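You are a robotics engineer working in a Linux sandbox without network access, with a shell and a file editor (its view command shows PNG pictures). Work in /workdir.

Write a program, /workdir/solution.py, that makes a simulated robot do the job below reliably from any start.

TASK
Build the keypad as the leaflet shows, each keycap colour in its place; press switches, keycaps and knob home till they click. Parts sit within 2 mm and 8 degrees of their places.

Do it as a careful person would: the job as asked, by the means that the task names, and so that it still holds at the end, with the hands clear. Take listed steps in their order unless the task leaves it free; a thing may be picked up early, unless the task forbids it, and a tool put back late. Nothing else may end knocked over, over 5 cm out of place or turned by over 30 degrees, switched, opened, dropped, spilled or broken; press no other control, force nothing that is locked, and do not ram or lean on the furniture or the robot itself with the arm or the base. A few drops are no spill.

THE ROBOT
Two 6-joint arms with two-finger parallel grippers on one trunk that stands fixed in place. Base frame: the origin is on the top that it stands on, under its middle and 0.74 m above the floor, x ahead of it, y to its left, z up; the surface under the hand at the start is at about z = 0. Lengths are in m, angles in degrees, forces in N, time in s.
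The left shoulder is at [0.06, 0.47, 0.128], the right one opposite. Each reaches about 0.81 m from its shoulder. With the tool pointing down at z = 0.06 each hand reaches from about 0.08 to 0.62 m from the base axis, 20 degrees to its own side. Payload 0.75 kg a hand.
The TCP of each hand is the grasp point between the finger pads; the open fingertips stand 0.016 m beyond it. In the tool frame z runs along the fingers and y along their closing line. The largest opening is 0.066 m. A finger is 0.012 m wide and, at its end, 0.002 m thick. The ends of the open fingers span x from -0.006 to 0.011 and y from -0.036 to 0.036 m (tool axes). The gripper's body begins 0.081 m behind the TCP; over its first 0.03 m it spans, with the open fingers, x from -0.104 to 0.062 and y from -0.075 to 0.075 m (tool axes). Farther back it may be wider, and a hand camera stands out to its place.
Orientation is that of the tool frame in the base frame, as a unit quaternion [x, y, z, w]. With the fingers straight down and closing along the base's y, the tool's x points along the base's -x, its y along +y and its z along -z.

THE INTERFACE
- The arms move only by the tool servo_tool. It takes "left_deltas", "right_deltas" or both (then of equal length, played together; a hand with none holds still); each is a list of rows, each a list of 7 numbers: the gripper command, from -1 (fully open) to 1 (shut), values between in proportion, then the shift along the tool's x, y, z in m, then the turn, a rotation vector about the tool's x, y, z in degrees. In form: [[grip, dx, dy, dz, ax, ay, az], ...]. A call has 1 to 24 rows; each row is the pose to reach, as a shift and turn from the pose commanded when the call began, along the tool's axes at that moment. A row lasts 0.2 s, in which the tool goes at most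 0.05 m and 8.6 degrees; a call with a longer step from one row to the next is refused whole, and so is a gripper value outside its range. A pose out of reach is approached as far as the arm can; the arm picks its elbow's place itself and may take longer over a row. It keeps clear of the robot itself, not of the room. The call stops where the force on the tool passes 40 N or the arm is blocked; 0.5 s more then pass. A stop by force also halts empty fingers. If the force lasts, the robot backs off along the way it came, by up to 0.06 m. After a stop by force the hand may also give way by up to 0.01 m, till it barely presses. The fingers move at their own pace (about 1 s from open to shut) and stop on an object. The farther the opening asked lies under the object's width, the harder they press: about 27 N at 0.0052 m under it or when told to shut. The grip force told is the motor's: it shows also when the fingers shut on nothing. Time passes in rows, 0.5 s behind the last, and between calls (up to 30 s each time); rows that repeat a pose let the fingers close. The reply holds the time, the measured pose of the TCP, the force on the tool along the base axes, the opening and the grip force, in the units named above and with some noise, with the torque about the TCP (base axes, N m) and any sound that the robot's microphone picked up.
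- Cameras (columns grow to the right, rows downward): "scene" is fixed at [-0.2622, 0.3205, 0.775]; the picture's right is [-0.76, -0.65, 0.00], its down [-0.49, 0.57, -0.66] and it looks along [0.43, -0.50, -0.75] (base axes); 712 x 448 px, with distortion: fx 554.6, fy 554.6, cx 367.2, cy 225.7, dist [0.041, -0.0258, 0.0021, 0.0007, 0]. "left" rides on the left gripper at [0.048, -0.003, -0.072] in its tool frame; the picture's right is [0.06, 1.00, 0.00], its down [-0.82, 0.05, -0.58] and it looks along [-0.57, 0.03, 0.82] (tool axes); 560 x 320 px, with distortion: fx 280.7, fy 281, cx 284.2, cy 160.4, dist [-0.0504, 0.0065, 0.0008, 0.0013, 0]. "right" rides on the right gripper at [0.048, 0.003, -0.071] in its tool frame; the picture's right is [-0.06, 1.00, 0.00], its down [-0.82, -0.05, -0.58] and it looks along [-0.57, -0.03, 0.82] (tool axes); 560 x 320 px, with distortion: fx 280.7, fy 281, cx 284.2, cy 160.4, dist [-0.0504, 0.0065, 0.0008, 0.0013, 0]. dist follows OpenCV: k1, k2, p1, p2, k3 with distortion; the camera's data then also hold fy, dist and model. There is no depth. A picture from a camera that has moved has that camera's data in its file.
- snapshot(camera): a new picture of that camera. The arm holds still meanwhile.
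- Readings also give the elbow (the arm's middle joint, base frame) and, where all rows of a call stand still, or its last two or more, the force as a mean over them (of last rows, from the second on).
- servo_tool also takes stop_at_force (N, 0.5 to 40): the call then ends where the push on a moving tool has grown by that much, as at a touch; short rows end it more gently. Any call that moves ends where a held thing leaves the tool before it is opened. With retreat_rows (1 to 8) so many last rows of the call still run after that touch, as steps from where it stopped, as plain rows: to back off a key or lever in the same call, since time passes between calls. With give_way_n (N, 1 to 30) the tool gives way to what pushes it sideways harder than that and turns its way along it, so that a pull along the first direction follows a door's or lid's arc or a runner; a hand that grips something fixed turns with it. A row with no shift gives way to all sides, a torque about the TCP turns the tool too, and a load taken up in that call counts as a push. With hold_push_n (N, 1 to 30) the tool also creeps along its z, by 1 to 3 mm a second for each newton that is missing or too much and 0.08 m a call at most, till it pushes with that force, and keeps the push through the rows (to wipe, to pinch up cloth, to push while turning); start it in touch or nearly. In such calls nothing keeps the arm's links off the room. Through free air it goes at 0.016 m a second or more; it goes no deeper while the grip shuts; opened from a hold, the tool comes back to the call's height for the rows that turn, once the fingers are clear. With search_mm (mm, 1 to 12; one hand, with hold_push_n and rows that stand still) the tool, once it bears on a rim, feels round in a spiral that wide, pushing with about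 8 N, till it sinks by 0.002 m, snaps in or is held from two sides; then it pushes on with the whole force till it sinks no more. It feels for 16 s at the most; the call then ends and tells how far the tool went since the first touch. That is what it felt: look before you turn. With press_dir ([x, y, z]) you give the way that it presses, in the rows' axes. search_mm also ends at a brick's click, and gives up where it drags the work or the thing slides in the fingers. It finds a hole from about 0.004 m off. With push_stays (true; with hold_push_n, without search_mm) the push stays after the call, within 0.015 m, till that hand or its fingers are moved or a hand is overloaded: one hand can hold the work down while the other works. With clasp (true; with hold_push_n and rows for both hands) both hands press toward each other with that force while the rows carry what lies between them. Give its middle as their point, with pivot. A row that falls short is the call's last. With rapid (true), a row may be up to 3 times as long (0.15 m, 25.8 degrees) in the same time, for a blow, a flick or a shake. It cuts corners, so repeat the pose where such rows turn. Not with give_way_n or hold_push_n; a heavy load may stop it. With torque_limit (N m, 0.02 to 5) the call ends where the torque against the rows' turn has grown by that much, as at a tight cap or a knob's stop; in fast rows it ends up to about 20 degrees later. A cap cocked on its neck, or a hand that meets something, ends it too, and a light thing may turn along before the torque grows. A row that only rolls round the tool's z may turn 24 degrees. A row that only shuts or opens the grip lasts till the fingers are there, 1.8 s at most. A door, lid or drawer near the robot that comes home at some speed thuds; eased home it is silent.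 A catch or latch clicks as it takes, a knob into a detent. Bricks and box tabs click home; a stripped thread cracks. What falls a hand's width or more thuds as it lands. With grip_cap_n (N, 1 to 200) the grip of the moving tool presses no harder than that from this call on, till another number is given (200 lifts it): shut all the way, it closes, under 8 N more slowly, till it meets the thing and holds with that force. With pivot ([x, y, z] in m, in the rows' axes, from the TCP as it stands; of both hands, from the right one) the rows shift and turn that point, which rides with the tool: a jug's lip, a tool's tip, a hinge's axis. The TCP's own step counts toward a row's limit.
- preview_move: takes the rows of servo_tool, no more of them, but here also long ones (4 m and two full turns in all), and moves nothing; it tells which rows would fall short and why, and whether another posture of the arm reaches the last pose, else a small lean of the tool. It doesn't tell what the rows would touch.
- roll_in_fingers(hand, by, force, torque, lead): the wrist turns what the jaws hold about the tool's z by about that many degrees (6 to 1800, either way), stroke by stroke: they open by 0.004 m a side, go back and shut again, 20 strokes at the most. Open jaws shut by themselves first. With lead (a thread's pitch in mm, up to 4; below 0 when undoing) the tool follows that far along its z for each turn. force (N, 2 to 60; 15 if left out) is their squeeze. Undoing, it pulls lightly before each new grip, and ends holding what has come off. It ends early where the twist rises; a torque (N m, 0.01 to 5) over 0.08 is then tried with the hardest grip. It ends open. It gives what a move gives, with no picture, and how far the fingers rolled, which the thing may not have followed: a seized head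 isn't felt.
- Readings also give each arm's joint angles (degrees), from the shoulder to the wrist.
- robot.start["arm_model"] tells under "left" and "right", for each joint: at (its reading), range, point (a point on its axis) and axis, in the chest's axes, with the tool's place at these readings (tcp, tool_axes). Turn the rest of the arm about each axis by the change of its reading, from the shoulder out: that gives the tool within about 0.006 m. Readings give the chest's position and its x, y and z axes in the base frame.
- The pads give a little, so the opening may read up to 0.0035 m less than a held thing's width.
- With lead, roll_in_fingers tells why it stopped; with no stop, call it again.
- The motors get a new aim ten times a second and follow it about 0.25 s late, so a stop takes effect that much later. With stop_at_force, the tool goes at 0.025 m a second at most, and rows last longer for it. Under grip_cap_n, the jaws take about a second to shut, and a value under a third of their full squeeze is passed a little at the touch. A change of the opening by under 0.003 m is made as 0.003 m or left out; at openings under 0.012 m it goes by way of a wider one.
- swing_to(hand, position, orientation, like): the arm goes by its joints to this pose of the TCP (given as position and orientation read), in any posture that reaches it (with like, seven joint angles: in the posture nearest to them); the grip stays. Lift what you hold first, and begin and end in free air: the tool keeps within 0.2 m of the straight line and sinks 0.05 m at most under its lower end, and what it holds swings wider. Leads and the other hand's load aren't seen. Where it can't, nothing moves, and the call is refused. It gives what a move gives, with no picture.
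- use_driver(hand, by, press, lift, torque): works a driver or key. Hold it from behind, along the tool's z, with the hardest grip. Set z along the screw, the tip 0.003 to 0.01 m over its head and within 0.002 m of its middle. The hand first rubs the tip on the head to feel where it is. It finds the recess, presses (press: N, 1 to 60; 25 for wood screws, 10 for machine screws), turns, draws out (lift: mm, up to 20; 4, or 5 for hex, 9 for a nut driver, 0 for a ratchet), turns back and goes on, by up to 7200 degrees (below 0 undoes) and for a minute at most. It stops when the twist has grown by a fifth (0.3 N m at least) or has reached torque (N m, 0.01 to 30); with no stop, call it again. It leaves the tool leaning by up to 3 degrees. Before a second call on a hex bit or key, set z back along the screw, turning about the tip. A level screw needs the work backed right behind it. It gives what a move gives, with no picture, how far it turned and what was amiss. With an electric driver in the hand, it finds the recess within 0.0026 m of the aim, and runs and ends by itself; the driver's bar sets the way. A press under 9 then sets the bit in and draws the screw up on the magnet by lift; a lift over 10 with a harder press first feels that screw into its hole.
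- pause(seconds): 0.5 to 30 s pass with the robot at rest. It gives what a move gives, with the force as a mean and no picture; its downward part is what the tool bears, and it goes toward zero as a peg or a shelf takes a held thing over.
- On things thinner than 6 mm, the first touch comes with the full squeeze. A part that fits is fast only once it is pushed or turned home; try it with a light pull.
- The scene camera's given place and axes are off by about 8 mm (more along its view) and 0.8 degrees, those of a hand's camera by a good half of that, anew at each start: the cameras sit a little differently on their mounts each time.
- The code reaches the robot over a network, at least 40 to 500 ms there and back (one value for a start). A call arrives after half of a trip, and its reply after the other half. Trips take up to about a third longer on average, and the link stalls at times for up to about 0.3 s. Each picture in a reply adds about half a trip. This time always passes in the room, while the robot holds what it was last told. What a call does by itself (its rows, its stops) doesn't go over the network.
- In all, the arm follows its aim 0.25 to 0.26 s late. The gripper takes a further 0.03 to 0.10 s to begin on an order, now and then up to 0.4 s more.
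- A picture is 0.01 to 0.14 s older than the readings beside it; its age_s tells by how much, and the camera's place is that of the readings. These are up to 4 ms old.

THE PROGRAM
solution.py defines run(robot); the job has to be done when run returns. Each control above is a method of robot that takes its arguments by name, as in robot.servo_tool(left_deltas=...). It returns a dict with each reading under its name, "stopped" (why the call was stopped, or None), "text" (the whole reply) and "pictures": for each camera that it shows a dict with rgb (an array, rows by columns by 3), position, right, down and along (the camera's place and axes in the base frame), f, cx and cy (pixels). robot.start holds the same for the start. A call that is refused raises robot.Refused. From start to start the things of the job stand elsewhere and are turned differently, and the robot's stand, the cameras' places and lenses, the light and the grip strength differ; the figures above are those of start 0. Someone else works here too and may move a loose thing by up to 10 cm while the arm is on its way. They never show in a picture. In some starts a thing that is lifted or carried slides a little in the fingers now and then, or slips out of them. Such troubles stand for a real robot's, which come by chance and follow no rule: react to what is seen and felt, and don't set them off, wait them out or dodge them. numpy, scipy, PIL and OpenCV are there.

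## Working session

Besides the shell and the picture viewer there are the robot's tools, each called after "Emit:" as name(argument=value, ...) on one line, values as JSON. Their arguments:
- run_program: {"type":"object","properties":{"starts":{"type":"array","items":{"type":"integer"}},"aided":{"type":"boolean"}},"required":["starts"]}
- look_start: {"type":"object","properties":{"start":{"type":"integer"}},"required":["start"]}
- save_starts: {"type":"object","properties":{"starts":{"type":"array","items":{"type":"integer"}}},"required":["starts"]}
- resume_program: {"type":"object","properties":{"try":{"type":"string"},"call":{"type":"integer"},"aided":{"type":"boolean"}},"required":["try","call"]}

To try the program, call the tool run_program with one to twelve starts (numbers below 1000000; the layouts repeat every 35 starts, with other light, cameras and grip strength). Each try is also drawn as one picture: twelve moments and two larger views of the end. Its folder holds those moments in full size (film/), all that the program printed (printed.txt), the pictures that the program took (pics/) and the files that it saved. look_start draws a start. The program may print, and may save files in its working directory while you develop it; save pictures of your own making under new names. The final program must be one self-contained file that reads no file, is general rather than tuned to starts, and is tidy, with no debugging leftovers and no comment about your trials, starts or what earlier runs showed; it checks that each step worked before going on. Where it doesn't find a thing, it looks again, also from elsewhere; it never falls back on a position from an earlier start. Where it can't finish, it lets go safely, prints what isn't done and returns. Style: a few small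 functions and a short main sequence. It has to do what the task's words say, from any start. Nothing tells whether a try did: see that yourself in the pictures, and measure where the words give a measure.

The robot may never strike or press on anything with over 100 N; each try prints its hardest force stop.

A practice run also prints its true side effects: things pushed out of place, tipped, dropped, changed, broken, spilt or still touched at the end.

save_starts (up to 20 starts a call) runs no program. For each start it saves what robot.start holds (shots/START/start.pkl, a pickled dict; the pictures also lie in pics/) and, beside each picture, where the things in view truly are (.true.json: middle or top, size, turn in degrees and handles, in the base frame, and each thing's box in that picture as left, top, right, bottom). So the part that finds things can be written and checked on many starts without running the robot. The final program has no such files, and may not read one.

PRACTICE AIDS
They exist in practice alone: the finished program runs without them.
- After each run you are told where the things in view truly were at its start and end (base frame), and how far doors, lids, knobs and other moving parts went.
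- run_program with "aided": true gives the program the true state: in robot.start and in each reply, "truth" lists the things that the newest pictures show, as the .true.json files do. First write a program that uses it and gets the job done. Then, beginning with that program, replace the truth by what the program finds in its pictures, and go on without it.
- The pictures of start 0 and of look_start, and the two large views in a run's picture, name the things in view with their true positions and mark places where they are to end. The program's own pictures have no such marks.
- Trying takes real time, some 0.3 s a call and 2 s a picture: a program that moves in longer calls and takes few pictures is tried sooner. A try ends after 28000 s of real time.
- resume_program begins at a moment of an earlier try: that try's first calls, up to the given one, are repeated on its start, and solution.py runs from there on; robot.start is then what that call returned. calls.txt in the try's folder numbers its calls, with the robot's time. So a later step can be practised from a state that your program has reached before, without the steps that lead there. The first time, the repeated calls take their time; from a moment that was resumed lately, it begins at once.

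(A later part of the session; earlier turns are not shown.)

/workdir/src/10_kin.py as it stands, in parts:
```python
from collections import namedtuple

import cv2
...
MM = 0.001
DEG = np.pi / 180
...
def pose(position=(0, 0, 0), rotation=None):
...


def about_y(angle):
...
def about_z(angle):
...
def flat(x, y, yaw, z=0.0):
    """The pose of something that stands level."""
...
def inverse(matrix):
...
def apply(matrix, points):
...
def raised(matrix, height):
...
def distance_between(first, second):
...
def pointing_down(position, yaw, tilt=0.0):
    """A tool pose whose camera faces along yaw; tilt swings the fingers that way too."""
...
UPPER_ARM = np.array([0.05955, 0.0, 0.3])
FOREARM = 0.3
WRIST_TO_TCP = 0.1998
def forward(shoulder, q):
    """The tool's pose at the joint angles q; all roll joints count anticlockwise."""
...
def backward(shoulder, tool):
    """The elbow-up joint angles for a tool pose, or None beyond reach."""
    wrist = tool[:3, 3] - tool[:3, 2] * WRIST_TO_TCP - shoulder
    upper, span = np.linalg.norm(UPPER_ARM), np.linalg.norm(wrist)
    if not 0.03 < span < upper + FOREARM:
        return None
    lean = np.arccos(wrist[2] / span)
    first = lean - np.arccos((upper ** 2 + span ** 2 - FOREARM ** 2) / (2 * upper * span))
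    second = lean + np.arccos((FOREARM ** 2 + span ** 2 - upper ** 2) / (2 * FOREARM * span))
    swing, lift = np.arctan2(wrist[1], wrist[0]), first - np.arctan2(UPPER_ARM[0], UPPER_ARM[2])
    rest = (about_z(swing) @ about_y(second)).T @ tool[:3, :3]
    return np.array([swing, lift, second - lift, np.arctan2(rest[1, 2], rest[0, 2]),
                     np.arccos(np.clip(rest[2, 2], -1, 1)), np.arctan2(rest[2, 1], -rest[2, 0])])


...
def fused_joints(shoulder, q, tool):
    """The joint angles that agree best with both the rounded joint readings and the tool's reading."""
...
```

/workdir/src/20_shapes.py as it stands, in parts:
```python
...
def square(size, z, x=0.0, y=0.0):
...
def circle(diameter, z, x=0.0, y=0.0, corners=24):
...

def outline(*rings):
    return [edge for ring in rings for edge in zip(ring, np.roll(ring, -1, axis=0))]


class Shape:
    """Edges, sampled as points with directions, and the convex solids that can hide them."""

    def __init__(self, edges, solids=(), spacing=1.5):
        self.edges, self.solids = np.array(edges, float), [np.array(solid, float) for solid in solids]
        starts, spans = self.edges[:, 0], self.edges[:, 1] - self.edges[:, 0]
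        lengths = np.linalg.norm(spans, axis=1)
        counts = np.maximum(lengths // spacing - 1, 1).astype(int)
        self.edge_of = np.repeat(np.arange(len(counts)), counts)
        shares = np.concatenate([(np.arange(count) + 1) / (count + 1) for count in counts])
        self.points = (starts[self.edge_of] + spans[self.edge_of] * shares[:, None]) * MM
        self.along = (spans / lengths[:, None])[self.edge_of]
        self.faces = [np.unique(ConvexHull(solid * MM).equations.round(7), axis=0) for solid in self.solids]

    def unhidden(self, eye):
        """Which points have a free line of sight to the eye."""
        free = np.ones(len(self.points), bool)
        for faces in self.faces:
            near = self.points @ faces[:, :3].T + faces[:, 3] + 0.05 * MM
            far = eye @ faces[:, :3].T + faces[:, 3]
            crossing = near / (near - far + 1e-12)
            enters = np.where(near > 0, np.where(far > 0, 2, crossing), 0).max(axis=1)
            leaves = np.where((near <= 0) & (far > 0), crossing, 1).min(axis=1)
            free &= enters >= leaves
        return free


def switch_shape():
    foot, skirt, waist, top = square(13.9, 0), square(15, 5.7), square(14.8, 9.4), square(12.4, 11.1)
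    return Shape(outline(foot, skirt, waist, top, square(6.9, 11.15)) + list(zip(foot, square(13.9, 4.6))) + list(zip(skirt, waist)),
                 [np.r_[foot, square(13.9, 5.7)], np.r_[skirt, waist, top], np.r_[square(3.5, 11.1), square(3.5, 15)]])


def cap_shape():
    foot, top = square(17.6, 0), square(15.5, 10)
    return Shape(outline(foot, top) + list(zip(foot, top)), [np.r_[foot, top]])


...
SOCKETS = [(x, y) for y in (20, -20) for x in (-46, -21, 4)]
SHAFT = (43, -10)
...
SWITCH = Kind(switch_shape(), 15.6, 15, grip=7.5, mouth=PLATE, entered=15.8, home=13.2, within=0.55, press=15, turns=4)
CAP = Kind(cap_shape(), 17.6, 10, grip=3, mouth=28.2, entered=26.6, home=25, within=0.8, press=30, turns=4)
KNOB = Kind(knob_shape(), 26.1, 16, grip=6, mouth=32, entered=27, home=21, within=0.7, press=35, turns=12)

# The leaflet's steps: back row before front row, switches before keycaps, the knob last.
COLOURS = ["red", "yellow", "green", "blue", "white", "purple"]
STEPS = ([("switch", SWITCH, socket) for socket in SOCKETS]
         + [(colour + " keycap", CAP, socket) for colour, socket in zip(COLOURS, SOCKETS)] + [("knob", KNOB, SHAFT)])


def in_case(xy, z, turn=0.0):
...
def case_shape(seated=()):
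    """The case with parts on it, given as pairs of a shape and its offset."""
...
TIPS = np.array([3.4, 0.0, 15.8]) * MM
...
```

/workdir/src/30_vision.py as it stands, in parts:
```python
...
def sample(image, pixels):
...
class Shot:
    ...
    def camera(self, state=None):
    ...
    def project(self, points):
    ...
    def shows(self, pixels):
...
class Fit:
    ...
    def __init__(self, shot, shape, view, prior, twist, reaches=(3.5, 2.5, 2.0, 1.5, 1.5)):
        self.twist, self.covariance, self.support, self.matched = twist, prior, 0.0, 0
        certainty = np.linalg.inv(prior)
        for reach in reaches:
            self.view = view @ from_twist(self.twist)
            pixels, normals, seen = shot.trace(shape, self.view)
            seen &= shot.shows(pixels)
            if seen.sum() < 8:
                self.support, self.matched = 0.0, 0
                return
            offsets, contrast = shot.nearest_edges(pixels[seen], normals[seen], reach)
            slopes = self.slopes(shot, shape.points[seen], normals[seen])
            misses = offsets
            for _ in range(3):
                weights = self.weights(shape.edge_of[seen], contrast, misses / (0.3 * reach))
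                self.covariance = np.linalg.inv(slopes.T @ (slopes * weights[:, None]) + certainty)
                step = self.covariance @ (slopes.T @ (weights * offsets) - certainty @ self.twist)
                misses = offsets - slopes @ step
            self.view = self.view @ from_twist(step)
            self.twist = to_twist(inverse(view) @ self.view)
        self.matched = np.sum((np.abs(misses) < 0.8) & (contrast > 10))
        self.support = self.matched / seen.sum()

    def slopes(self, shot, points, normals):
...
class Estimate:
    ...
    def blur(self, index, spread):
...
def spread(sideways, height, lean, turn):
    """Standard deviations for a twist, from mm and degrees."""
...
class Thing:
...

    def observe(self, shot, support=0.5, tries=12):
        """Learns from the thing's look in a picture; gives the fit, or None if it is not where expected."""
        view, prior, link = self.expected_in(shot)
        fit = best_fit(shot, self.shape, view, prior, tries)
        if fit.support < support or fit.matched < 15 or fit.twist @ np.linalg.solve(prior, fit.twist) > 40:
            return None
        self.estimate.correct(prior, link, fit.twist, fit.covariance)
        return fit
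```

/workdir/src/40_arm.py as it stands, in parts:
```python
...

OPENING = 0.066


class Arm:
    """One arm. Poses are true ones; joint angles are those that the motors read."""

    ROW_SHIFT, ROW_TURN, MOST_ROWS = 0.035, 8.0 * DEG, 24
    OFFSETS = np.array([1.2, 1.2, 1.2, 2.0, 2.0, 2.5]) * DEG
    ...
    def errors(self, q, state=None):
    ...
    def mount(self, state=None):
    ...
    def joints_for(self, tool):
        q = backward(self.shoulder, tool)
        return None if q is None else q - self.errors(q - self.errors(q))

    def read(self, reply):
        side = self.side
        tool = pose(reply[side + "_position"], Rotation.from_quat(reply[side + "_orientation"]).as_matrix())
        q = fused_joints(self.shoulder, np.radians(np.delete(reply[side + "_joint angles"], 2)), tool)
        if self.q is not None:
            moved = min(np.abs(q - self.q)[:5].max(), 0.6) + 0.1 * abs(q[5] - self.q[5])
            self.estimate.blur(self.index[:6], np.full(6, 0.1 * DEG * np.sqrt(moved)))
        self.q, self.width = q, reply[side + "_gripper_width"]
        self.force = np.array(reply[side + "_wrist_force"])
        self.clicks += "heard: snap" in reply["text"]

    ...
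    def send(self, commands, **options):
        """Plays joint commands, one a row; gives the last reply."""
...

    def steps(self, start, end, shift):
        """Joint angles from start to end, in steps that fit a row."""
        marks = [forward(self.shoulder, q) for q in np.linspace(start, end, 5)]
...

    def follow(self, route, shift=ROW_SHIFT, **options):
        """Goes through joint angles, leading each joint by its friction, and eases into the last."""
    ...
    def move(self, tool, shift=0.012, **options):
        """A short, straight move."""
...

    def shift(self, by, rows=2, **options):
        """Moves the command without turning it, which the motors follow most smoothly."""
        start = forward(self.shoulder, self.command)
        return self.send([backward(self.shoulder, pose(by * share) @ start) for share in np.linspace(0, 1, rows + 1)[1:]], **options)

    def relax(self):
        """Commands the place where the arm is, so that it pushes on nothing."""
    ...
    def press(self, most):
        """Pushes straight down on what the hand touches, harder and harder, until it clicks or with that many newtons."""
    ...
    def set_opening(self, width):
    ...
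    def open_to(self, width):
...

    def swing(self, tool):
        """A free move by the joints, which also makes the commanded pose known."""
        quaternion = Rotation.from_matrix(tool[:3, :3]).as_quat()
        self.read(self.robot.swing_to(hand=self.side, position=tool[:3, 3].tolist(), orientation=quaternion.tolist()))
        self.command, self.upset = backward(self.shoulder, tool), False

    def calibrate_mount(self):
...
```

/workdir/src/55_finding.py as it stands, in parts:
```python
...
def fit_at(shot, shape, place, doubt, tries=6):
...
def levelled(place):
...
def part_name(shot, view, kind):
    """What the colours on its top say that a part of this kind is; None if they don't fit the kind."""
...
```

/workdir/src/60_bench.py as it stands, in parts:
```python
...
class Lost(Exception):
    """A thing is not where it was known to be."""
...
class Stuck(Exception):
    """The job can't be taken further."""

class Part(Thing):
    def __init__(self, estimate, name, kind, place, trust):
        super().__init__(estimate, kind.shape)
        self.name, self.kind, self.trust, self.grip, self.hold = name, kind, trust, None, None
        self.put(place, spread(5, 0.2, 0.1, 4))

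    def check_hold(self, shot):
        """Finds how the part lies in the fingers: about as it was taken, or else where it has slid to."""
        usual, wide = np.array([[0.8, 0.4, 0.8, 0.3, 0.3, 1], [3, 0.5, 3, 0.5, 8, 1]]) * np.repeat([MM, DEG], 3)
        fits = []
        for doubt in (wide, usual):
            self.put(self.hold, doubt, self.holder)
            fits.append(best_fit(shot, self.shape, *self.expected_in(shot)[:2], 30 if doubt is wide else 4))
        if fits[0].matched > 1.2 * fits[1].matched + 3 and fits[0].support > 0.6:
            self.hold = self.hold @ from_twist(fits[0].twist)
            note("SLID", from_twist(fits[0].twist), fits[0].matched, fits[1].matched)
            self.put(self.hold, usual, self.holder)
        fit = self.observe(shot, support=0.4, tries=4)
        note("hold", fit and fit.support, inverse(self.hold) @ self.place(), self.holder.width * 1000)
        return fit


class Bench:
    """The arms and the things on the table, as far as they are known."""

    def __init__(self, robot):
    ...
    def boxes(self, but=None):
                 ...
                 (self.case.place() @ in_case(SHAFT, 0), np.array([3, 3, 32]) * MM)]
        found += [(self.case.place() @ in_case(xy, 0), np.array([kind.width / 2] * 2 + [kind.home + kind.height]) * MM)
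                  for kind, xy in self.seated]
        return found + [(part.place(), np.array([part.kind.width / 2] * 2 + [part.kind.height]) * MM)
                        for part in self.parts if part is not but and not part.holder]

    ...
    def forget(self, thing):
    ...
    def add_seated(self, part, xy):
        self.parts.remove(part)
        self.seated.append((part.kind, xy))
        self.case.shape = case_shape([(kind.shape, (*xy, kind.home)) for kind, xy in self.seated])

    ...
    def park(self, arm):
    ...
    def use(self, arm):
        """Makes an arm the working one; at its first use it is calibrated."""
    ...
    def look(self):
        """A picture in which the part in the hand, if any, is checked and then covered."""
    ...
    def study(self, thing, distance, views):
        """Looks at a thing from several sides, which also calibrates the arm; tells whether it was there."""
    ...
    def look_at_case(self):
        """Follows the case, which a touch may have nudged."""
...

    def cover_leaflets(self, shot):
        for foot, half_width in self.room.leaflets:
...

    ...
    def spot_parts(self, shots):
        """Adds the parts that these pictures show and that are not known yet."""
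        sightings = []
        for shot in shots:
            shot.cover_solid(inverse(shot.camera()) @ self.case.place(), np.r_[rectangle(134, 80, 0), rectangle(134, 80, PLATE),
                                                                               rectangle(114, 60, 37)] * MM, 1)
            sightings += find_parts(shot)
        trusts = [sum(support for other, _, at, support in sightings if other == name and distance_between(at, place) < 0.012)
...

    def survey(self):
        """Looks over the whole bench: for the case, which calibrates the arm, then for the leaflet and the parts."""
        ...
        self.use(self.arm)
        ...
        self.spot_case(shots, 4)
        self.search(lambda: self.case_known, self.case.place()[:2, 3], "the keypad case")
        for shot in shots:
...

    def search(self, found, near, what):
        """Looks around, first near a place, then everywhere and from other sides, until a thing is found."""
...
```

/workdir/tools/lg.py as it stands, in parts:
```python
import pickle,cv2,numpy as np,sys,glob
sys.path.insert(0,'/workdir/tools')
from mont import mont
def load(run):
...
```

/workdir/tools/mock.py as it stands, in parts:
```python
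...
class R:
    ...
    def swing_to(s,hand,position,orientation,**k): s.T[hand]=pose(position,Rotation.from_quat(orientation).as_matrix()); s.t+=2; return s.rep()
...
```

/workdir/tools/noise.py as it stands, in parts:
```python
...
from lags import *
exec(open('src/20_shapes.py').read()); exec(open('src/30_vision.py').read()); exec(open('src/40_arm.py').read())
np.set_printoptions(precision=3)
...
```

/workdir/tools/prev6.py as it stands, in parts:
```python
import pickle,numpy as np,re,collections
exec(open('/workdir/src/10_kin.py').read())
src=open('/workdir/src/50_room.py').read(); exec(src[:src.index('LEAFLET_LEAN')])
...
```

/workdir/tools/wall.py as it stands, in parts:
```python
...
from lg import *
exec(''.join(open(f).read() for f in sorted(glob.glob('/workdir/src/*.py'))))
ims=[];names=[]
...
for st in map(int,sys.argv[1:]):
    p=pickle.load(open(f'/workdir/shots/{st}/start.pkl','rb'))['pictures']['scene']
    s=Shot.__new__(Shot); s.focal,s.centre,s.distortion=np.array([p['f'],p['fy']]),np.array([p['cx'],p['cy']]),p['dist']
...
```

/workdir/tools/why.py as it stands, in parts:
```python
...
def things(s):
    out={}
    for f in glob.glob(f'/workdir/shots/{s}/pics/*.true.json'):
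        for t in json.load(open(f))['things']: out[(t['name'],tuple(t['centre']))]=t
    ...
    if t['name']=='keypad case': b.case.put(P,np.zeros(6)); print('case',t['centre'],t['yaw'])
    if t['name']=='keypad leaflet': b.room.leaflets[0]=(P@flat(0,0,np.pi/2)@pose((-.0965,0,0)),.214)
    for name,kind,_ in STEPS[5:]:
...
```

```bash
cd /workdir && python - <<'EOF'
import re
def sub(path,old,new,count=1):
    s=open(path).read(); assert old in s,(path,old); open(path,'w').write(s.replace(old,new,count))
# kinematics: never None
sub('src/10_kin.py','''    """The elbow-up joint angles for a tool pose, or None beyond reach."""
    wrist = tool[:3, 3] - tool[:3, 2] * WRIST_TO_TCP - shoulder
    upper, span = np.linalg.norm(UPPER_ARM), np.linalg.norm(wrist)
    if not 0.03 < span < upper + FOREARM:
        return None
    lean = np.arccos(wrist[2] / span)
''','''    """The elbow-up joint angles for a tool pose; beyond reach, those of the arm stretched toward it."""
    wrist = tool[:3, 3] - tool[:3, 2] * WRIST_TO_TCP - shoulder
    upper = np.linalg.norm(UPPER_ARM)
    span = np.clip(np.linalg.norm(wrist), 0.01, upper + FOREARM - 0.1 * MM)
    lean = np.arctan2(np.hypot(*wrist[:2]), wrist[2])
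''')
sub('src/10_kin.py','import namedtuple\n','import namedtuple\n')
sub('src/10_kin.py','from collections import namedtuple\n','import re\nfrom collections import namedtuple\n')
# shapes
sub('src/20_shapes.py','''def outline(*rings):''','''def four_fold(corners, z):
    """The ring that repeats these corners at each quarter turn."""
    return np.vstack([np.c_[corners, np.full(len(corners), z)] @ about_z(turn * np.pi / 2).T for turn in range(4)])


def outline(*rings):''')
sub('src/20_shapes.py','''    """Edges, sampled as points with directions, and the convex solids that can hide them."""

    def __init__(self, edges, solids=(), spacing=1.5):
        self.edges, self.solids = np.array(edges, float), [np.array(solid, float) for solid in solids]
''','''    """Edges, sampled as points with directions, and the convex solids that can hide them.

    Marks are edges that show whatever the light and the background are.
    """

    def __init__(self, edges, solids=(), marks=(), spacing=1.5):
        self.edges, self.solids = np.array([*marks, *edges], float), [np.array(solid, float) for solid in solids]
''')
sub('src/20_shapes.py','''        self.along = (spans''','''        self.marked = self.edge_of < (len(marks) or len(edges))
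        self.along = (spans''')
sub('src/20_shapes.py','''    foot, skirt, waist, top = square(13.9, 0), square(15, 5.7), square(14.8, 9.4), square(12.4, 11.1)
    return Shape(outline(foot, skirt, waist, top, square(6.9, 11.15)) + list(zip(foot, square(13.9, 4.6))) + list(zip(skirt, waist)),
                 [np.r_[foot, square(13.9, 5.7)], np.r_[skirt, waist, top], np.r_[square(3.5, 11.1), square(3.5, 15)]])


def cap_shape():
    foot, top = square(17.6, 0), square(15.5, 10)
    return Shape(outline(foot, top) + list(zip(foot, top)), [np.r_[foot, top]])
''','''    foot, skirt, waist, top = square(13.75, 0), square(14.85, 5.65), square(14.65, 9.3), square(12.3, 11)
    edges = outline(foot, skirt, waist, top) + list(zip(foot, square(13.75, 4.6))) + list(zip(skirt, waist))
    solids = [np.r_[foot, square(13.75, 5.65)], np.r_[skirt, waist, top], np.r_[square(3.5, 11), square(3.5, 15)]]
    return Shape(edges, solids, outline(square(6.83, 11.05)))


def cap_shape(legend=()):
    foot, top = square(17.6, 0), square(15.5, 10)
    return Shape(outline(foot, top) + list(zip(foot, top)), [np.r_[foot, top]], outline(*legend))
''')
sub('src/20_shapes.py','''press=35, turns=12)

# The leaflet's steps: back row before front row, switches before keycaps, the knob last.
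COLOURS = ["red", "yellow", "green", "blue", "white", "purple"]
STEPS = ([("switch", SWITCH, socket) for socket in SOCKETS]
         + [(colour + " keycap", CAP, socket) for colour, socket in zip(COLOURS, SOCKETS)] + [("knob", KNOB, SHAFT)])
''','''press=35, turns=24)

# The keycaps in the order of the sockets, with the outlines of their legends.
KEYCAPS = {
    "red keycap": cap_shape([circle(7.4, 10, corners=12)]),
    "yellow keycap": cap_shape([four_fold([(4.15, -1), (4.15, 1), (1, 1)], 10)]),
    "green keycap": cap_shape([four_fold([(4.55, 0)], 10)]),
    "blue keycap": cap_shape([square(6.55, 10)]),
    "white keycap": cap_shape([square(2.9, 10, x, y) for x in (-2.2, 2.2) for y in (-2.2, 2.2)]),
    "purple keycap": cap_shape([four_fold([(5.4, 0), (1.27, 1.27)], 10)]),
}

# The leaflet's steps: back row before front row, switches before keycaps, the knob last.
STEPS = [*(("switch", socket) for socket in SOCKETS), *zip(KEYCAPS, SOCKETS), ("knob", SHAFT)]
''')
# vision
sub('src/30_vision.py','''        self.matched = np.sum((np.abs(misses) < 0.8) & (contrast > 10))
        self.support = self.matched / seen.sum()
''','''        hits, marked = (np.abs(misses) < 0.8) & (contrast > 10), shape.marked[seen]
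        self.matched, self.support = hits.sum(), (hits.mean() + hits[marked].sum() / max(marked.sum(), 4)) / 2
''')
sub('src/30_vision.py','def observe(self, shot, support=0.5, tries=12):','def observe(self, shot, support=0.6, tries=12):')
# arm
sub('src/40_arm.py','''        return None if q is None else q - self.errors(q - self.errors(q))
''','''        return q - self.errors(q - self.errors(q))
''')
sub('src/40_arm.py','''        q = fused_joints(self.shoulder, np.radians(np.delete(reply[side + "_joint angles"], 2)), tool)
''','''        mirror = np.where([1, 0, 0, 1, 0, 1], -self.outward, 1)
        q = fused_joints(self.shoulder, mirror * np.radians(np.delete(reply[side + "_joint angles"], 2)), tool)
''')
sub('src/40_arm.py','''    def steps(self, start, end, shift):''','''    def can_reach(self, tool):
        """Asks the robot whether it would let the tool come down to a pose."""
        above, near, there = (self.joints_for(raised(tool, height)) for height in (0.12, 0.03, -0.003))
        rows = self.rows([*np.linspace(self.command, above, 7)[1:], near, there])
        short = re.search(r"fall short: row ([\\d, ]+)", self.robot.preview_move(**{self.side + "_deltas": rows})["text"])
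        return not short or max(map(int, re.findall(r"\\d+", short[1]))) < len(rows) - 1

    def steps(self, start, end, shift):''')
sub('src/40_arm.py','''        """Moves the command without turning it, which the motors follow most smoothly."""
        start = forward(self.shoulder, self.command)
        return self.send([backward(self.shoulder, pose(by * share) @ start) for share in np.linspace(0, 1, rows + 1)[1:]], **options)
''','''        """Lowers the command without turning it, which the motors follow most smoothly, and dwells there."""
        start = forward(self.shoulder, self.command)
        self.send([backward(self.shoulder, raised(start, -depth)) for depth in np.r_[np.linspace(0, by, 7)[1:], by, by, by]])
''')
sub('src/40_arm.py','def shift(self, by, rows=2, **options):','def lower(self, by):')
EOF
cat > src/50_room.py <<'EOF'


# ---------------------------------------------------------------- keeping clear

CRUISE = 0.058
BODY = np.array([(x, side * y, z) for side in (-1, 1) for x, y, z in (
    (-104, 22, -85), (-65, 22, -85), (-104, 22, -125), (62, 20, -68), (62, 20, -110), (25, 75, -81), (-25, 75, -81),
    (25, 40, -81), (-25, 40, -81), (25, 75, -111), (-25, 75, -111), (35, 35, -200), (-35, 35, -200))]) * MM
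FINGER_POINTS = np.array([(x, side * y, z) for side in (-1, 1) for low, high, back, z in (
    (-3, 9, 2.5, 16), (-6, 10, 6, 8), (-8, 11, 9, 1), (-11, 13, 13, -8), (-14, 14, 17, -16), (-17, 15, 27, -29), (-20, 15, 38, -42))
    for x in (low, (low + high) / 2, high) for y in (0.01, back)]) * MM
LEAFLET_LEAN, LEAFLET_WIDTH, LEAFLET_HEIGHT = 27 * DEG, 0.42, 0.265


def tips_at(point, yaw, tilt=0.0):
    """The tool pose that has the fingertips at a point."""
    return pointing_down(point, yaw, tilt) @ pose(-TIPS)


def lifted(tool, height):
    return raised(tool, max(0.0, height - apply(tool, TIPS)[2]))


def hand_points(tool, opening):
    return apply(tool, np.r_[BODY, FINGER_POINTS + np.sign(FINGER_POINTS) * (0, opening / 2, 0)])


def before_leaflet(points, half_width):
    """How far points keep from a leaflet, in the frame of the middle of its foot."""
    x, y, z = points.T
    return np.max([z * np.sin(LEAFLET_LEAN) - x * np.cos(LEAFLET_LEAN), z - LEAFLET_HEIGHT, np.abs(y) - half_width], axis=0).min()


class Room:
    """What the arms must keep clear of: their own bases, the mast, the wall, the leaflets and the table."""

    MOST_SWING = 75.5 * DEG
    BERTH = 0.03

    def __init__(self):
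        self.wall = -0.6
        self.leaflets = [(flat(0.395, 0.0, 0.0), 0.6), (flat(0.415, 0.47, 0.0), 0.275)]

    def margin(self, arm, tool, opening, boxes=(), berth=BERTH):
        """Roughly how many metres a pose has to spare, also from boxes, with a berth around the arm itself."""
        q = arm.joints_for(tool)
        limits = min(self.MOST_SWING + arm.outward * q[0], (50 * DEG - arm.outward * q[0]) * 0.3, 0.1 * min(
            q[2] - 32 * DEG, 176 * DEG - q[2], 75 * DEG - abs(q[3]), q[4] - 15 * DEG, 123 * DEG - q[4], 170 * DEG - abs(q[5])))
        if limits < -0.002:
            return limits
        hand, upper_arm = hand_points(tool, opening), about_z(q[0]) @ about_y(q[1])[:, 2]
        offsets, body = hand - arm.shoulder, hand[:len(BODY)]
        from_base = np.maximum(np.hypot(*offsets[:, :2].T) - 0.112 + 0.3 * hand[:, 2], hand[:, 2] - 0.085)
        from_arm = np.linalg.norm(offsets - np.outer(np.clip(offsets @ upper_arm, -0.04, 0.3), upper_arm), axis=1) - 0.035
        return min(
            limits, min(from_base.min(), from_arm.min()) - berth, body[:, 2].min() - 0.014,
            np.hypot(hand[:, 0] + 0.2 * hand[:, 2], hand[:, 1]).min() - 0.055,
            min(hand[:, 1].min(), arm.shoulder[1] + 0.3 * upper_arm[1] - 0.03) - self.wall - 0.007,
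            *(before_leaflet(apply(inverse(foot), hand), half_width) - 0.006 for foot, half_width in self.leaflets),
            *(np.max(np.abs(apply(inverse(place), hand)) - size - 0.02 * (np.arange(len(hand)) < len(BODY))[:, None] * (1, 1, 0.3),
                     axis=1).min() - 0.002 for place, size in boxes))

    def spare(self, arm, tool, opening, boxes):
        """The margin for coming down to a pose; inside the berth, the robot is asked as well."""
        spare = self.margin(arm, lifted(raised(tool, 0.03), CRUISE), opening, berth=0)
        if spare > 0:
            spare = min(spare, self.margin(arm, tool, opening, boxes, berth=0))
        if spare > 0 > self.margin(arm, tool, opening):
            return min(spare, 0.002) if arm.can_reach(tool) else -1.0
        return spare

    def vantage(self, arm, point, distance, slant=0.0, yaw=None):
        """The pose from which the camera sees a point, as nearly as can be at that slant and facing that way."""
        choices = []
        for turn in np.arange(0, 360, 20) * DEG:
            for lean in np.array([0, 12, 24, 36, 48]) * DEG:
                tool = pointing_down(point - distance * about_z(turn) @ (np.sin(lean), 0, -np.cos(lean)), turn, lean - 25 * DEG)
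                tool = lifted(tool @ pose(-arm.mount()[:3, 3]), CRUISE)
                if self.margin(arm, tool, OPENING) > 0.002:
                    wrong_way = 0.1 * np.abs(arm.joints_for(tool) - arm.q).max() if yaw is None else 1 - np.cos(turn - yaw)
                    choices.append((abs(lean - slant) + wrong_way, tool))
        return min(choices, key=lambda choice: choice[0], default=(0, None))[1]

    def level_path(self, arm, corners, height):
        """Joint angles through the corners, with the fingertips nowhere under the height."""
        path = [corners[0]]
        for start, end in zip(corners, corners[1:]):
            count = 2 + int(np.abs(end - start)[:5].max() / (10 * DEG))
            path += [arm.joints_for(lifted(arm.tool(q), height)) for q in np.linspace(start, end, count)[1:]]
        return path

    def freest_path(self, arm, goal, height):
        """The way at that height, straight or by a detour, that stays clearest of everything."""
        start, end = (arm.joints_for(lifted(tool, height)) for tool in (arm.tool(), goal))
        ways, middle = [[start, end]], (start + end) / 2
        for reach in (0.33, 0.27, 0.4):
            point = arm.shoulder * (1, 1, 0) + about_z(middle[0]) @ (reach, 0, height + 0.02)
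            detour = arm.joints_for(tips_at(point, middle[0]))
            ways.append([start, np.r_[detour[:5], middle[5]], end])
            ways.append([start, np.r_[start[0], detour[1:5], start[5]], np.r_[end[0], detour[1:5], end[5]], end])
        paths = [self.level_path(arm, way, height) for way in ways]
        return max(paths, key=lambda path: round(sum(min(0, self.margin(arm, arm.tool(q), arm.width) - 0.002) for q in path), 3))

    def travel(self, arm, goal, height=CRUISE):
        """Rises, crosses and comes down to the goal; if something is in the way, once more higher up."""
        for height in (height, 0.13):
            path = self.freest_path(arm, goal, height)
            if arm.upset:
                arm.follow(path[:1])
                arm.resync()
            arm.follow(path + [arm.joints_for(goal)])
            if not arm.upset:
                return
        raise Blocked()
EOF
python - <<'EOF'
def sub(path,old,new,count=1):
    s=open(path).read(); assert old in s,(path,old); open(path,'w').write(s.replace(old,new,count))
sub('/workdir/src/40_arm.py','''    def swing(self, tool):
        """A free move by the joints, which also makes the commanded pose known."""
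        quaternion = Rotation.from_matrix(tool[:3, :3]).as_quat()
        self.read(self.robot.swing_to(hand=self.side, position=tool[:3, 3].tolist(), orientation=quaternion.tolist()))
        self.command, self.upset = backward(self.shoulder, tool), False
''','''    def resync(self):
        """After a stop the robot's commanded pose is unknown; in free air, this sets it anew."""
        tool = forward(self.shoulder, self.command)
        quaternion = Rotation.from_matrix(tool[:3, :3]).as_quat()
        try:
            self.read(self.robot.swing_to(hand=self.side, position=tool[:3, 3].tolist(), orientation=quaternion.tolist()))
        except self.robot.Refused:
            self.command = self.q
        self.upset = False
''')
sub('/workdir/src/40_arm.py','''OPENING = 0.066

''','''OPENING = 0.066


class Blocked(Exception):
    """An arm could not get to where it was sent."""

''')
EOF
```

```text
(no output)
```

```bash
cd /workdir && python - <<'EOF'
def sub(path,old,new,count=1):
    s=open(path).read(); assert old in s,(path,old); open(path,'w').write(s.replace(old,new,count))
s=open('src/50_room.py').read(); a=s.index('    def spare(self'); b=s.index('    def vantage(')
open('src/50_room.py','w').write(s[:a]+'''    def strain(self, arm, tool, opening, boxes):
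        """How awkward it is to come down to a pose; infinite if that can't be done."""
        spare = self.margin(arm, lifted(raised(tool, 0.03), CRUISE), opening, berth=0)
        if spare > 0:
            spare = min(spare, self.margin(arm, tool, opening, boxes, berth=0))
        if spare <= 0:
            return np.inf
        q, cramped = arm.joints_for(tool), max(0, -self.margin(arm, tool, opening))
        return max(0, 60 * DEG - q[2]) + 0.5 * abs(q[3]) + 0.05 * abs(q[5]) + 100 * max(0, 0.004 - spare) + 15 * cramped

    def allows(self, arm, tool, opening):
        """Within the berth, the robot has the last word on whether it keeps clear of itself."""
        return self.margin(arm, tool, opening) > 0 or arm.can_reach(tool)

'''+s[b:])
open('src/55_finding.py','a').write('''

def find_wall(shots):
    """The y of the wall on the right, a little beyond where the table's colour ends. None if it is not seen."""
    x, y = np.meshgrid(np.arange(0.18, 0.5, 0.004), np.arange(-0.7, -0.55, 0.002))
    steps, counts = np.zeros((2, len(y) - 4))
    for shot in shots:
        points = apply(inverse(shot.camera()), np.stack([x, y, 0 * x], axis=-1))
        pixels = shot.project(points)
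        colours, shown = np.log(sample(shot.image + 10, pixels).clip(1)), shot.shows(pixels) & (points[..., 2] > 0.03)
        warmth, both = colours[..., 0] - colours[..., 2], shown[4:] & shown[:-4]
        steps, counts = steps + np.sum(both * (warmth[4:] - warmth[:-4]), axis=1), counts + both.sum(axis=1)
    steps /= counts + 3
    note("wall", steps.max(), y[steps.argmax() + 2, 0] * 1000, counts[steps.argmax()])
    return y[steps.argmax() + 2, 0] - 0.02 if steps.max() > 0.15 else None
''')
s=open('src/60_bench.py').read(); a=s.index('class Part(Thing)'); b=s.index('class Bench:')
open('src/60_bench.py','w').write(s[:a]+'''class Part(Thing):
    TAKEN, CREPT, SLID = np.array([[1, 0.4, 1, 0.3, 0.5, 1], [0.15, 0.05, 0.15, 0, 0.15, 0.1],
                                   [3, 0.5, 3, 0.5, 10, 5]]) * np.repeat([MM, DEG], 3)

    def __init__(self, estimate, name, kind, place, trust):
        super().__init__(estimate, KEYCAPS.get(name, kind.shape))
        self.name, self.kind, self.trust = name, kind, trust
        self.put(place, spread(5, 0.2, 0.1, 4))

    def check_hold(self, shot):
        """Finds how the part lies in the fingers: as before, or else where it has slid to."""
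        self.estimate.blur(self.index, self.CREPT)
        before = self.place()
        fit = self.observe(shot, tries=2)
        if not fit:
            self.put(before, self.SLID, self.holder)
            fit = self.observe(shot, tries=60)
            note("SLID", fit and fit.support, inverse(before) @ self.place())
            if not fit:
                self.put(before, self.TAKEN, self.holder)
        note("hold", fit and fit.support, inverse(self.origin) @ self.place(), self.holder.width * 1000)


'''+s[b:])
sub('src/60_bench.py','''        found += [(self.case.place() @ in_case(xy, 0), np.array([kind.width / 2] * 2 + [kind.home + kind.height]) * MM)
                  for kind, xy in self.seated]''','''        found += [(self.case.place() @ in_case(xy, part.kind.home), part.size) for part, xy in self.seated]''')
sub('src/60_bench.py','''        return found + [(part.place(), np.array([part.kind.width / 2] * 2 + [part.kind.height]) * MM)
                        for part in self.parts if part is not but and not part.holder]''','''        return found + [(part.place(), part.size) for part in self.parts if part is not but and not part.holder]''')
sub('src/60_bench.py','''        self.put(place, spread(5, 0.2, 0.1, 4))
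''','''        self.size = np.array([kind.width / 2, kind.width / 2, kind.height]) * MM
        self.put(place, spread(5, 0.2, 0.1, 4))
''')
sub('src/60_bench.py','''        self.seated.append((part.kind, xy))
        self.case.shape = case_shape([(kind.shape, (*xy, kind.home)) for kind, xy in self.seated])''','''        self.seated.append((part, xy))
        self.case.shape = case_shape([(part.shape, (*xy, part.kind.home)) for part, xy in self.seated])''')
sub('src/60_bench.py','''        for shot in shots:
            self.cover_leaflets(shot)
        self.spot_parts(shots)''','''        for shot in shots:
            self.cover_leaflets(shot)
        self.room.wall = find_wall(shots) or self.room.wall
        self.spot_parts(shots)''')
sub('src/60_bench.py','''    def cover_leaflets(self, shot):''','''    def height_over_home(self, part, xy):
        """How many mm a part that has been let go in its place stands proud."""
        shot = self.look_at_case()
        fit = fit_at(shot, part.shape, self.case.place() @ in_case(xy, part.kind.home), spread(0.25, 2.5, 0.7, 1.5))
        note("gap", fit.support, fit.twist / np.repeat([MM, DEG], 3))
        if fit.support < 0.55:
            raise Lost(part)
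        return fit.twist[2] / MM

    def cover_leaflets(self, shot):''')
EOF
cat > src/70_job.py <<'EOF'


# ---------------------------------------------------------------- planning

# A grip is an arm and its tool's pose in the frame of the part.
Grip = namedtuple("Grip", "arm tool")
Choice = namedtuple("Choice", "cost turn skew")
TILTS = np.array([0, -8, 8, -15, 15, -22, 22, -29, 29, -35, 36, 43]) * DEG
SKEWS = np.array([-34, -25, -13, 13, 25, 34]) * DEG
RESTS = sorted(((x, y) for x in np.arange(0.19, 0.4, 0.04) for y in np.arange(-0.3, 0.11, 0.04)),
               key=lambda xy: np.hypot(xy[0] - 0.28, xy[1] + 0.12))


def grasp(kind, tilt):
    return tips_at((0, 0, (kind.grip + max(0, 5.5 * abs(np.sin(tilt)) - 1.5)) * MM), 0.0, tilt)


def tilt_of(tool):
    return np.arctan2(tool[0, 2], -tool[2, 2])


def opening(kind, skew=0.0):
    return (kind.width * (np.cos(skew) + abs(np.sin(skew))) + 11) * MM


class Planner:
    def __init__(self, bench):
        self.bench, self.room = bench, bench.room

    def choose(self, grip, kind, place, but=None, skews=(0.0,)):
        """The easiest turn about the vertical for holding a part at a place; a skew takes it across its corners."""
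        boxes, tilt = [box for box in self.bench.boxes(but) if distance_between(box[0], place) < 0.22], tilt_of(grip.tool)

        def pose_for(turn, skew):
            return grip.arm, place @ flat(0, 0, turn + skew) @ grip.tool, opening(kind, skew)

        choices = sorted(Choice(self.room.strain(*pose_for(turn, skew), boxes) + 2 * tilt ** 2 + max(0, tilt) + 3 * skew ** 2, turn, skew)
                         for turn in np.arange(kind.turns) * 2 * np.pi / kind.turns for skew in skews)
        possible = (choice for choice in choices[:5] if choice.cost < np.inf and self.room.allows(*pose_for(*choice[1:])))
        return next(possible, Choice(np.inf, 0.0, 0.0))

    def choose_seat(self, grip, kind, xy):
        return self.choose(grip, kind, self.bench.case.place() @ in_case(xy, min(kind.home + 3, kind.entered)))

    def takes(self, parts, grips, skews):
        """Ways to get one of these parts into a hand, by their grips: cost, part and choice."""
        ways = [[(self.choose(grip, part.kind, part.place(), part, skews), part) for part in parts] for grip in grips]
        return [min(((choice.cost + 1 / part.trust + 0.4 * (grip.arm is not self.bench.arm), part, choice) for choice, part in way),
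                    key=lambda take: take[0]) for grip, way in zip(grips, ways)]

    def rests(self, kind):
        """Free places on the table."""
        for x, y in RESTS:
            if all(np.max(np.abs(apply(inverse(place), (x, y, 0))) - size) > 0.028 for place, size in self.bench.boxes()):
                yield from (flat(x, y, yaw * DEG) for yaw in (0, 45)[:1 + (kind is not KNOB)])

    def plan(self, parts, xy, straight=True):
        """Which part to take and how, and where to rest it for another grip if it can't go straight in."""
        kind, held = parts[0].kind, self.bench.held()
        grips = [Grip(arm, grasp(kind, tilt)) for arm in self.bench.arms for tilt in TILTS]
        if held:
            takes = [(np.inf, None, None)] * len(grips) + [(0.0, held, None)]
            grips.append(Grip(held.holder, inverse(held.place())))
        else:
            takes = self.takes(parts, grips, (0.0,))
            if min(take[0] for take in takes) == np.inf and kind is not KNOB:
                takes, straight = self.takes(parts, grips, SKEWS), False
        taking = np.array([take[0] for take in takes])
        seating = np.array([self.choose_seat(grip, kind, xy).cost for grip in grips])
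        costs, best_rest, least = taking + (seating if straight else np.inf), None, taking.min() + seating.min()
        for rest in self.rests(kind):
            if costs.min() <= least + 2.5:
                break
            resting = np.array([self.choose(grip, kind, rest).cost for grip in grips])
            by_rest = taking + resting + (resting + seating)[:2 * len(TILTS)].min() + 1.5
            least += 0.1
            if by_rest.min() < costs.min():
                costs, best_rest = by_rest, rest
        if costs.min() == np.inf:
            raise Stuck("the " + parts[0].name + " or its place is out of reach")
        grip, (_, part, choice) = grips[costs.argmin()], takes[costs.argmin()]
        note("PLAN", part.name, grip.arm.side, tilt_of(grip.tool) / DEG, costs.min(), best_rest, choice and choice.skew / DEG)
        return part, grip, choice, best_rest


# ---------------------------------------------------------------- the job

HOVER = 47 * MM


class Job:
    def __init__(self, robot):
        self.bench = Bench(robot)
        self.room, self.case, self.planner = self.bench.room, self.bench.case, Planner(self.bench)
        self.last_seen = np.array([0.25, -0.15])

    def line_up(self, arm, goal, within, weights=(1, 1, 0)):
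        """Comes down to goal(0) until the fingertips land that near to it; gives how much too high they are."""
        lead = np.zeros(3)
        for attempt in range(6):
            arm.move(pose(lead) @ goal(5.5 * MM), 0.004)
            arm.move(pose(lead) @ goal(0), 0.0015)
            miss = apply(arm.tool(), TIPS) - apply(goal(0), TIPS)
            note("line", miss / MM)
            if np.linalg.norm(miss * weights) < within * (1 + 0.15 * attempt):
                break
            lead -= 0.4 * miss * weights
        return miss[2]

    def recognise(self, part):
        """What a close look says the part is; None if it is not seen."""
        shot = self.bench.look()
        fit = part.observe(shot, tries=30)
        note("confirm", fit and fit.support, fit and fit.twist[:3] / MM, fit and part_name(shot, fit.view, part.kind))
        return fit and part_name(shot, fit.view, part.kind)

    def pick(self, part, grip, choice):
        self.bench.use(grip.arm)
        arm, width = grip.arm, opening(part.kind, choice.skew)

        def goal(height):
            return raised(part.place() @ flat(0, 0, choice.turn + choice.skew) @ grip.tool, height + 0.6 * MM)

        arm.set_opening(width + 0.008)
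        self.room.travel(arm, lifted(goal(0), 0.05))
        names = [self.recognise(part)]
        arm.set_opening(width)
        if names[0]:
            arm.move(goal(0.02))
        elif self.bench.study(part, 0.15, 1):
            self.room.travel(arm, goal(0.02))
        else:
            raise Lost(part)
        if part.name not in names + [self.recognise(part)]:
            raise Lost(part)
        self.line_up(arm, goal, 1.5 * MM, (1, 1, 1))
        arm.open_to(0)
        note("grasp", inverse(goal(-0.6 * MM)) @ arm.tool(), arm.width * 1000)
        hold = inverse(grip.tool)
        hold[[0, 2], 3] = (inverse(arm.tool()) @ part.place())[[0, 2], 3]
        part.put(hold @ flat(0, 0, -choice.skew / 2), part.TAKEN + spread(2, 0, 0, 17) * abs(choice.skew) / SKEWS[-1], arm)
        arm.move(raised(arm.tool(), 0.02))
        self.bench.look()

    def let_go(self, part):
        arm = part.holder
        arm.relax()
        place = arm.tool() @ part.place()
        arm.open_to(arm.width + 0.0095)
        part.put(levelled(place), spread(2, 0.2, 0.1, 4))
        arm.move(raised(arm.tool(), 0.028))

    def put_down(self, part, rest):
        arm = part.holder
        place = rest @ flat(0, 0, self.planner.choose(Grip(arm, inverse(part.place())), part.kind, rest).turn)
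        self.room.travel(arm, raised(place @ inverse(part.place()), 0.03))
        self.bench.look()
        arm.move(raised(place @ inverse(part.place()), 0.006))
        arm.lower((arm.tool() @ part.place())[2, 3] + 3 * MM)
        note("rest", arm.tool() @ part.place(), arm.force)
        self.let_go(part)

    def insert(self, part, xy, turn):
        """Sets the held part into its place and presses it as far as the grip allows; tells whether it went in."""
        arm, kind, clicks, aim = part.holder, part.kind, part.holder.clicks, np.zeros(2)

        def goal(height):
            place = self.case.place() @ in_case(xy, kind.mouth, turn) @ pose((*aim, 0))
            return raised(place @ inverse(part.place()), height + 2.5 * MM)

        def foot():
            self.bench.look_at_case()
            return (inverse(self.case.place() @ in_case(xy, 0, turn)) @ arm.tool() @ part.place())[:3, 3] / MM

        self.room.travel(arm, goal(HOVER - (kind.mouth + 2.5) * MM))
        foot()
        for _ in range(6):
            if self.room.margin(arm, goal(0), arm.width, berth=0) < -0.004:
                break
            arm.move(goal(5.5 * MM), 0.006)
            foot()
            arm.lower(self.line_up(arm, goal, kind.within * MM) + (kind.mouth - kind.entered + 6) * MM)
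            *miss, depth = foot()
            note("down", np.r_[miss, depth], arm.force, arm.clicks - clicks)
            if arm.clicks == clicks and (depth < kind.entered or np.hypot(*miss) < kind.within + 0.3):
                arm.press(kind.press)
                *miss, depth = foot()
                note("pressed", arm.clicks - clicks, np.r_[miss, depth])
            if arm.clicks > clicks or depth < kind.entered - 0.3 or kind is CAP and np.hypot(*miss) < 0.6:
                return True
            arm.relax()
            aim = 0.5 * aim - 0.35 * np.clip(miss, -1, 1) * MM
        arm.move(lifted(arm.tool(), CRUISE))
        return False

    def tap(self, arm, kind, xy, turn, tilt):
        """Presses a part home with the tips of the shut fingers."""
        clicks, lowest_corner = arm.clicks, np.sign(tilt + 0.1) * 2.5 * MM

        def goal(height):
            top = self.case.place() @ in_case(xy, kind.home + kind.height + 3.5, turn)
            return raised(top @ tips_at((0, 0, 0), 0.0, tilt) @ pose((-lowest_corner, 0, 0)), height)

        arm.open_to(0)
        arm.lower(self.line_up(arm, goal, 1 * MM) + 4.5 * MM)
        if arm.clicks == clicks:
            arm.press(35)
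        note("tapped", arm.clicks - clicks, inverse(goal(-2.5 * MM)) @ arm.tool())
        arm.relax()
        arm.move(raised(arm.tool(), 0.02))
        arm.open_to(opening(kind))

    def seat(self, part, xy):
        """Puts the held part in and sees to it that it is home; tells whether that worked."""
        grip, clicks = Grip(part.holder, inverse(part.place())), part.holder.clicks
        turn = self.planner.choose_seat(grip, part.kind, xy).turn
        if not self.insert(part, xy, turn):
            return False
        self.let_go(part)
        for taps in range(3):
            proud = self.bench.height_over_home(part, xy)
            if proud < (1.3 if grip.arm.clicks > clicks else 0.7 if taps else -np.inf):
                break
            self.tap(grip.arm, part.kind, xy, turn, tilt_of(grip.tool))
        self.bench.add_seated(part, xy)
        note("SEATED", part.name, grip.arm.clicks - clicks)
        return True

    def fit_part(self, name, xy):
        """One step of the leaflet: finds, takes and seats a part, and starts anew where something is not as expected."""
        bench, straight = self.bench, True

        def candidates():
            return [bench.held()] if bench.held() else [part for part in bench.parts if part.name == name]

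        for _ in range(14):
            try:
                bench.search(lambda: bench.case_known, self.case.place()[:2, 3], "the keypad case")
                bench.search(candidates, self.last_seen, "the " + name)
                if not bench.held() and bench.arm.width > 0.04:
                    bench.arm.open_to(0.03)
                part, grip, choice, rest = self.planner.plan(candidates(), xy, straight)
                if not part.holder:
                    self.last_seen = part.place()[:2, 3]
                    self.pick(part, grip, choice)
                if rest is not None:
                    self.put_down(part, rest)
                elif self.seat(part, xy):
                    return
                straight = rest is not None
            except Lost as lost:
                note("LOST", getattr(lost.thing, "name", "case"))
                bench.forget(lost.thing)
                straight = True
            except Blocked:
                note("BLOCKED")
        raise Stuck("the " + name + " would not go in")


def run(robot):
    job, done = Job(robot), 0
    try:
        job.bench.survey()
        for name, xy in STEPS:
            job.fit_part(name, xy)
            done += 1
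    except Stuck as reason:
        print("Stopped:", reason, "- not done:", ", ".join(name for name, _ in STEPS[done:]))
    job.bench.park(job.bench.arm)
EOF
cat > tools/plans.py <<'EOF'
# feasibility of every part and seat in every layout, from the truth
import sys,pickle,json,time; sys.path.insert(0,'/workdir/tools')
from lg import *
exec(''.join(open(f).read() for f in sorted(glob.glob('/workdir/src/*.py'))))
def note(*a): pass
class RB: pass
ASK=[0]
def can(s,tool): ASK[0]+=1; return job.room.margin(s,tool,.028,berth=.014)>0 
Arm.can_reach=can
def things(s):
    out={}
    for f in glob.glob(f'/workdir/shots/{s}/pics/*.true.json'):
        for t in json.load(open(f))['things']: out[(t['name'],tuple(t['centre']))]=t
    return list(out.values())
KIND=lambda n: SWITCH if n=='switch' else KNOB if n=='knob' else CAP
for st in map(int,sys.argv[1:]):
    r=RB(); r.start=pickle.load(open(f'/workdir/shots/{st}/start.pkl','rb')); job=Job(r); b=job.bench; T=things(st); b.room.leaflets[0]=(flat(.6,0,0),.2); t0=time.time(); ASK[0]=0
    if st in (1,22,24,29,30,12,14): b.room.wall=-.65
    for t in T:
        P=flat(*t['centre'][:2],t['yaw']*DEG)
        if t['name']=='keypad case': b.case.put(P,np.zeros(6))
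        if t['name']=='keypad leaflet': b.room.leaflets[0]=(P@flat(0,0,np.pi/2)@pose((-.0965,0,0)),.214)
        for name,_ in STEPS[5:]:
            if name in t['name']: b.parts.append(Part(b.estimate,name,KIND(name),P,3))
    out=[]
    for name,xy in STEPS:
        for k in range(3):
            c=[p for p in b.parts if p.name==name]
            if not c: out.append('?'); b.seated.append((Part(b.estimate,name,KIND(name),np.eye(4),3),xy)); break
            try: p,g,ch,rest=job.planner.plan(c,xy)
            except Stuck: out.append('STUCK(%s)'%name); b.seated.append((c[0],xy)); break
            b.arm=g.arm; out.append('%s%d%s%s'%(g.arm.side[0].upper().replace('R',''),round(tilt_of(g.tool)/DEG),'k%d'%round(ch.skew/DEG) if ch.skew else '','>' if rest is not None else ''))
            if rest is None: b.parts.remove(p); b.seated.append((p,xy)); break
            p.put(rest,np.zeros(6))
    print(st,' '.join(out),'%.0fs'%(time.time()-t0),ASK[0],flush=True)
EOF
export OMP_NUM_THREADS=1; (python tools/plans.py $(seq 0 17) > out/p1.txt 2>&1 & python tools/plans.py $(seq 18 34) > out/p2.txt 2>&1; wait); cat out/p1.txt out/p2.txt
```

```text
0 L0 L0 L-8 0> L-15 0> L-15 -15> L-15 0> L-22 43> L0 -22> L-15 L-22 0> L-15 L-15 -29 3s 9
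1 0 0 -8 -22 -22 -35 0 -15 0 0 -8 -8 0 2s 9
2 0 0 0 0 -8 L-29 0 0 0 0 0 0 0 2s 0
3 0 0 0 L0 L0 -29 0 0 0 -8 0 -15 -22 2s 13
4 0 0 0 -8 -8 -35 0 0 0 0 0 0 0 2s 0
5 0 0 0 -8 -8 -29 -22 0 0 0 0 0 0 2s 2
6 -8 -8 0 L-8 L-22 -22 -15 -8 0 -35 -29 -22 -8 2s 4
7 0 0 0 0 L0 -15 -29k-34> 0 0 0 0 0 ? -15 2s 5
8 0 0 0 0 0 0 0 0 0 STUCK(blue keycap) 0 -22 0 2s 9
9 -8 0 0 0 -22 L-29> 0 -8 0 0 0 -8 0 0 2s 3
10 0 0 0 0 -8 -15 0 0 0 0 0 0 -8 2s 0
11 0 0 0 L0 L0 L0 -8 0 -8 0 0 0 0 2s 9
12 0 0 0 -15 -22 -35 0 0 0 0 0 0 0 2s 0
13 0 0 0 -8 -22 -35 0 0 0 -8 -8 0 0 2s 0
14 0 0 0 L-8 L-22 -29 0 0 0 0 0 -22 0 2s 0
15 0 0 0 0 -8 -35 0 0 0 0 0 0 -15 2s 0
16 0 0 0 0 -8 -15 0 0 0 0 0 0 0 2s 7
17 0 0 0 -8 0 L8 L-22 -35k13> 0 0 0 -22 -8 0 2s 49
18 0 0 0 -15 L-8 L-8 0 -15 -8 0 0 0 0 2s 1
19 0 0 0 0 -8 -22 0 0 0 -8 0 0 0 2s 0
20 0 0 0 0 L0 -22 -29 -8 0 0 0 -15 0 2s 4
21 -8 0 -8 L-15 L-22 ? -8 -8 0 -8 -15 0 0 2s 7
22 0 L0 L-8 L-22 -15 ? 0 0 -8 0 STUCK(white keycap) -15 -22 1s 16
23 -8 0 0 -8 -8 -15 -8 0 -22 -22k-25> -15 -8 0 0 2s 36
24 0 0 0 0 -8 -15 0 0 0 0 -8 0 0 2s 7
25 -35 -29 -22 -35 -29 -22 -35 -29 -22 -35 -35 -22 -8 1s 3
26 0 0 0 0 0 L-35 0 -8 0 0 0 0 STUCK(knob) 2s 45
27 0 0 0 0 -8 -8 0 0 0 0 0 -8 0 2s 6
28 0 0 -8 0 0 L0 0 L0 -8 0 0 -8 L-8 2s 0
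29 -15 STUCK(switch) STUCK(switch) -22 STUCK(switch) STUCK(switch) STUCK(red keycap) STUCK(yellow keycap) STUCK(green keycap) STUCK(blue keycap) STUCK(white keycap) STUCK(purple keycap) -29 2s 5
30 0 0 0 0 -22 -29 0 0 0 -8 0 0 0 2s 60
31 0 0 -8 L-8 L-8 -22 0 0 0 0 0 0 0 2s 0
32 -8 L-8 L-15 L-15 L22 0> L-29 -15 -22 L-15 0> L-15 0> L-22 0> L-29 -22 2s 0
33 -15 -8 0 -8 -8 22 -15 -8 0 -8 0 0 0 2s 7
34 0 0 0 0 0 0 0 0 0 0 0 0 0 2s 0
```

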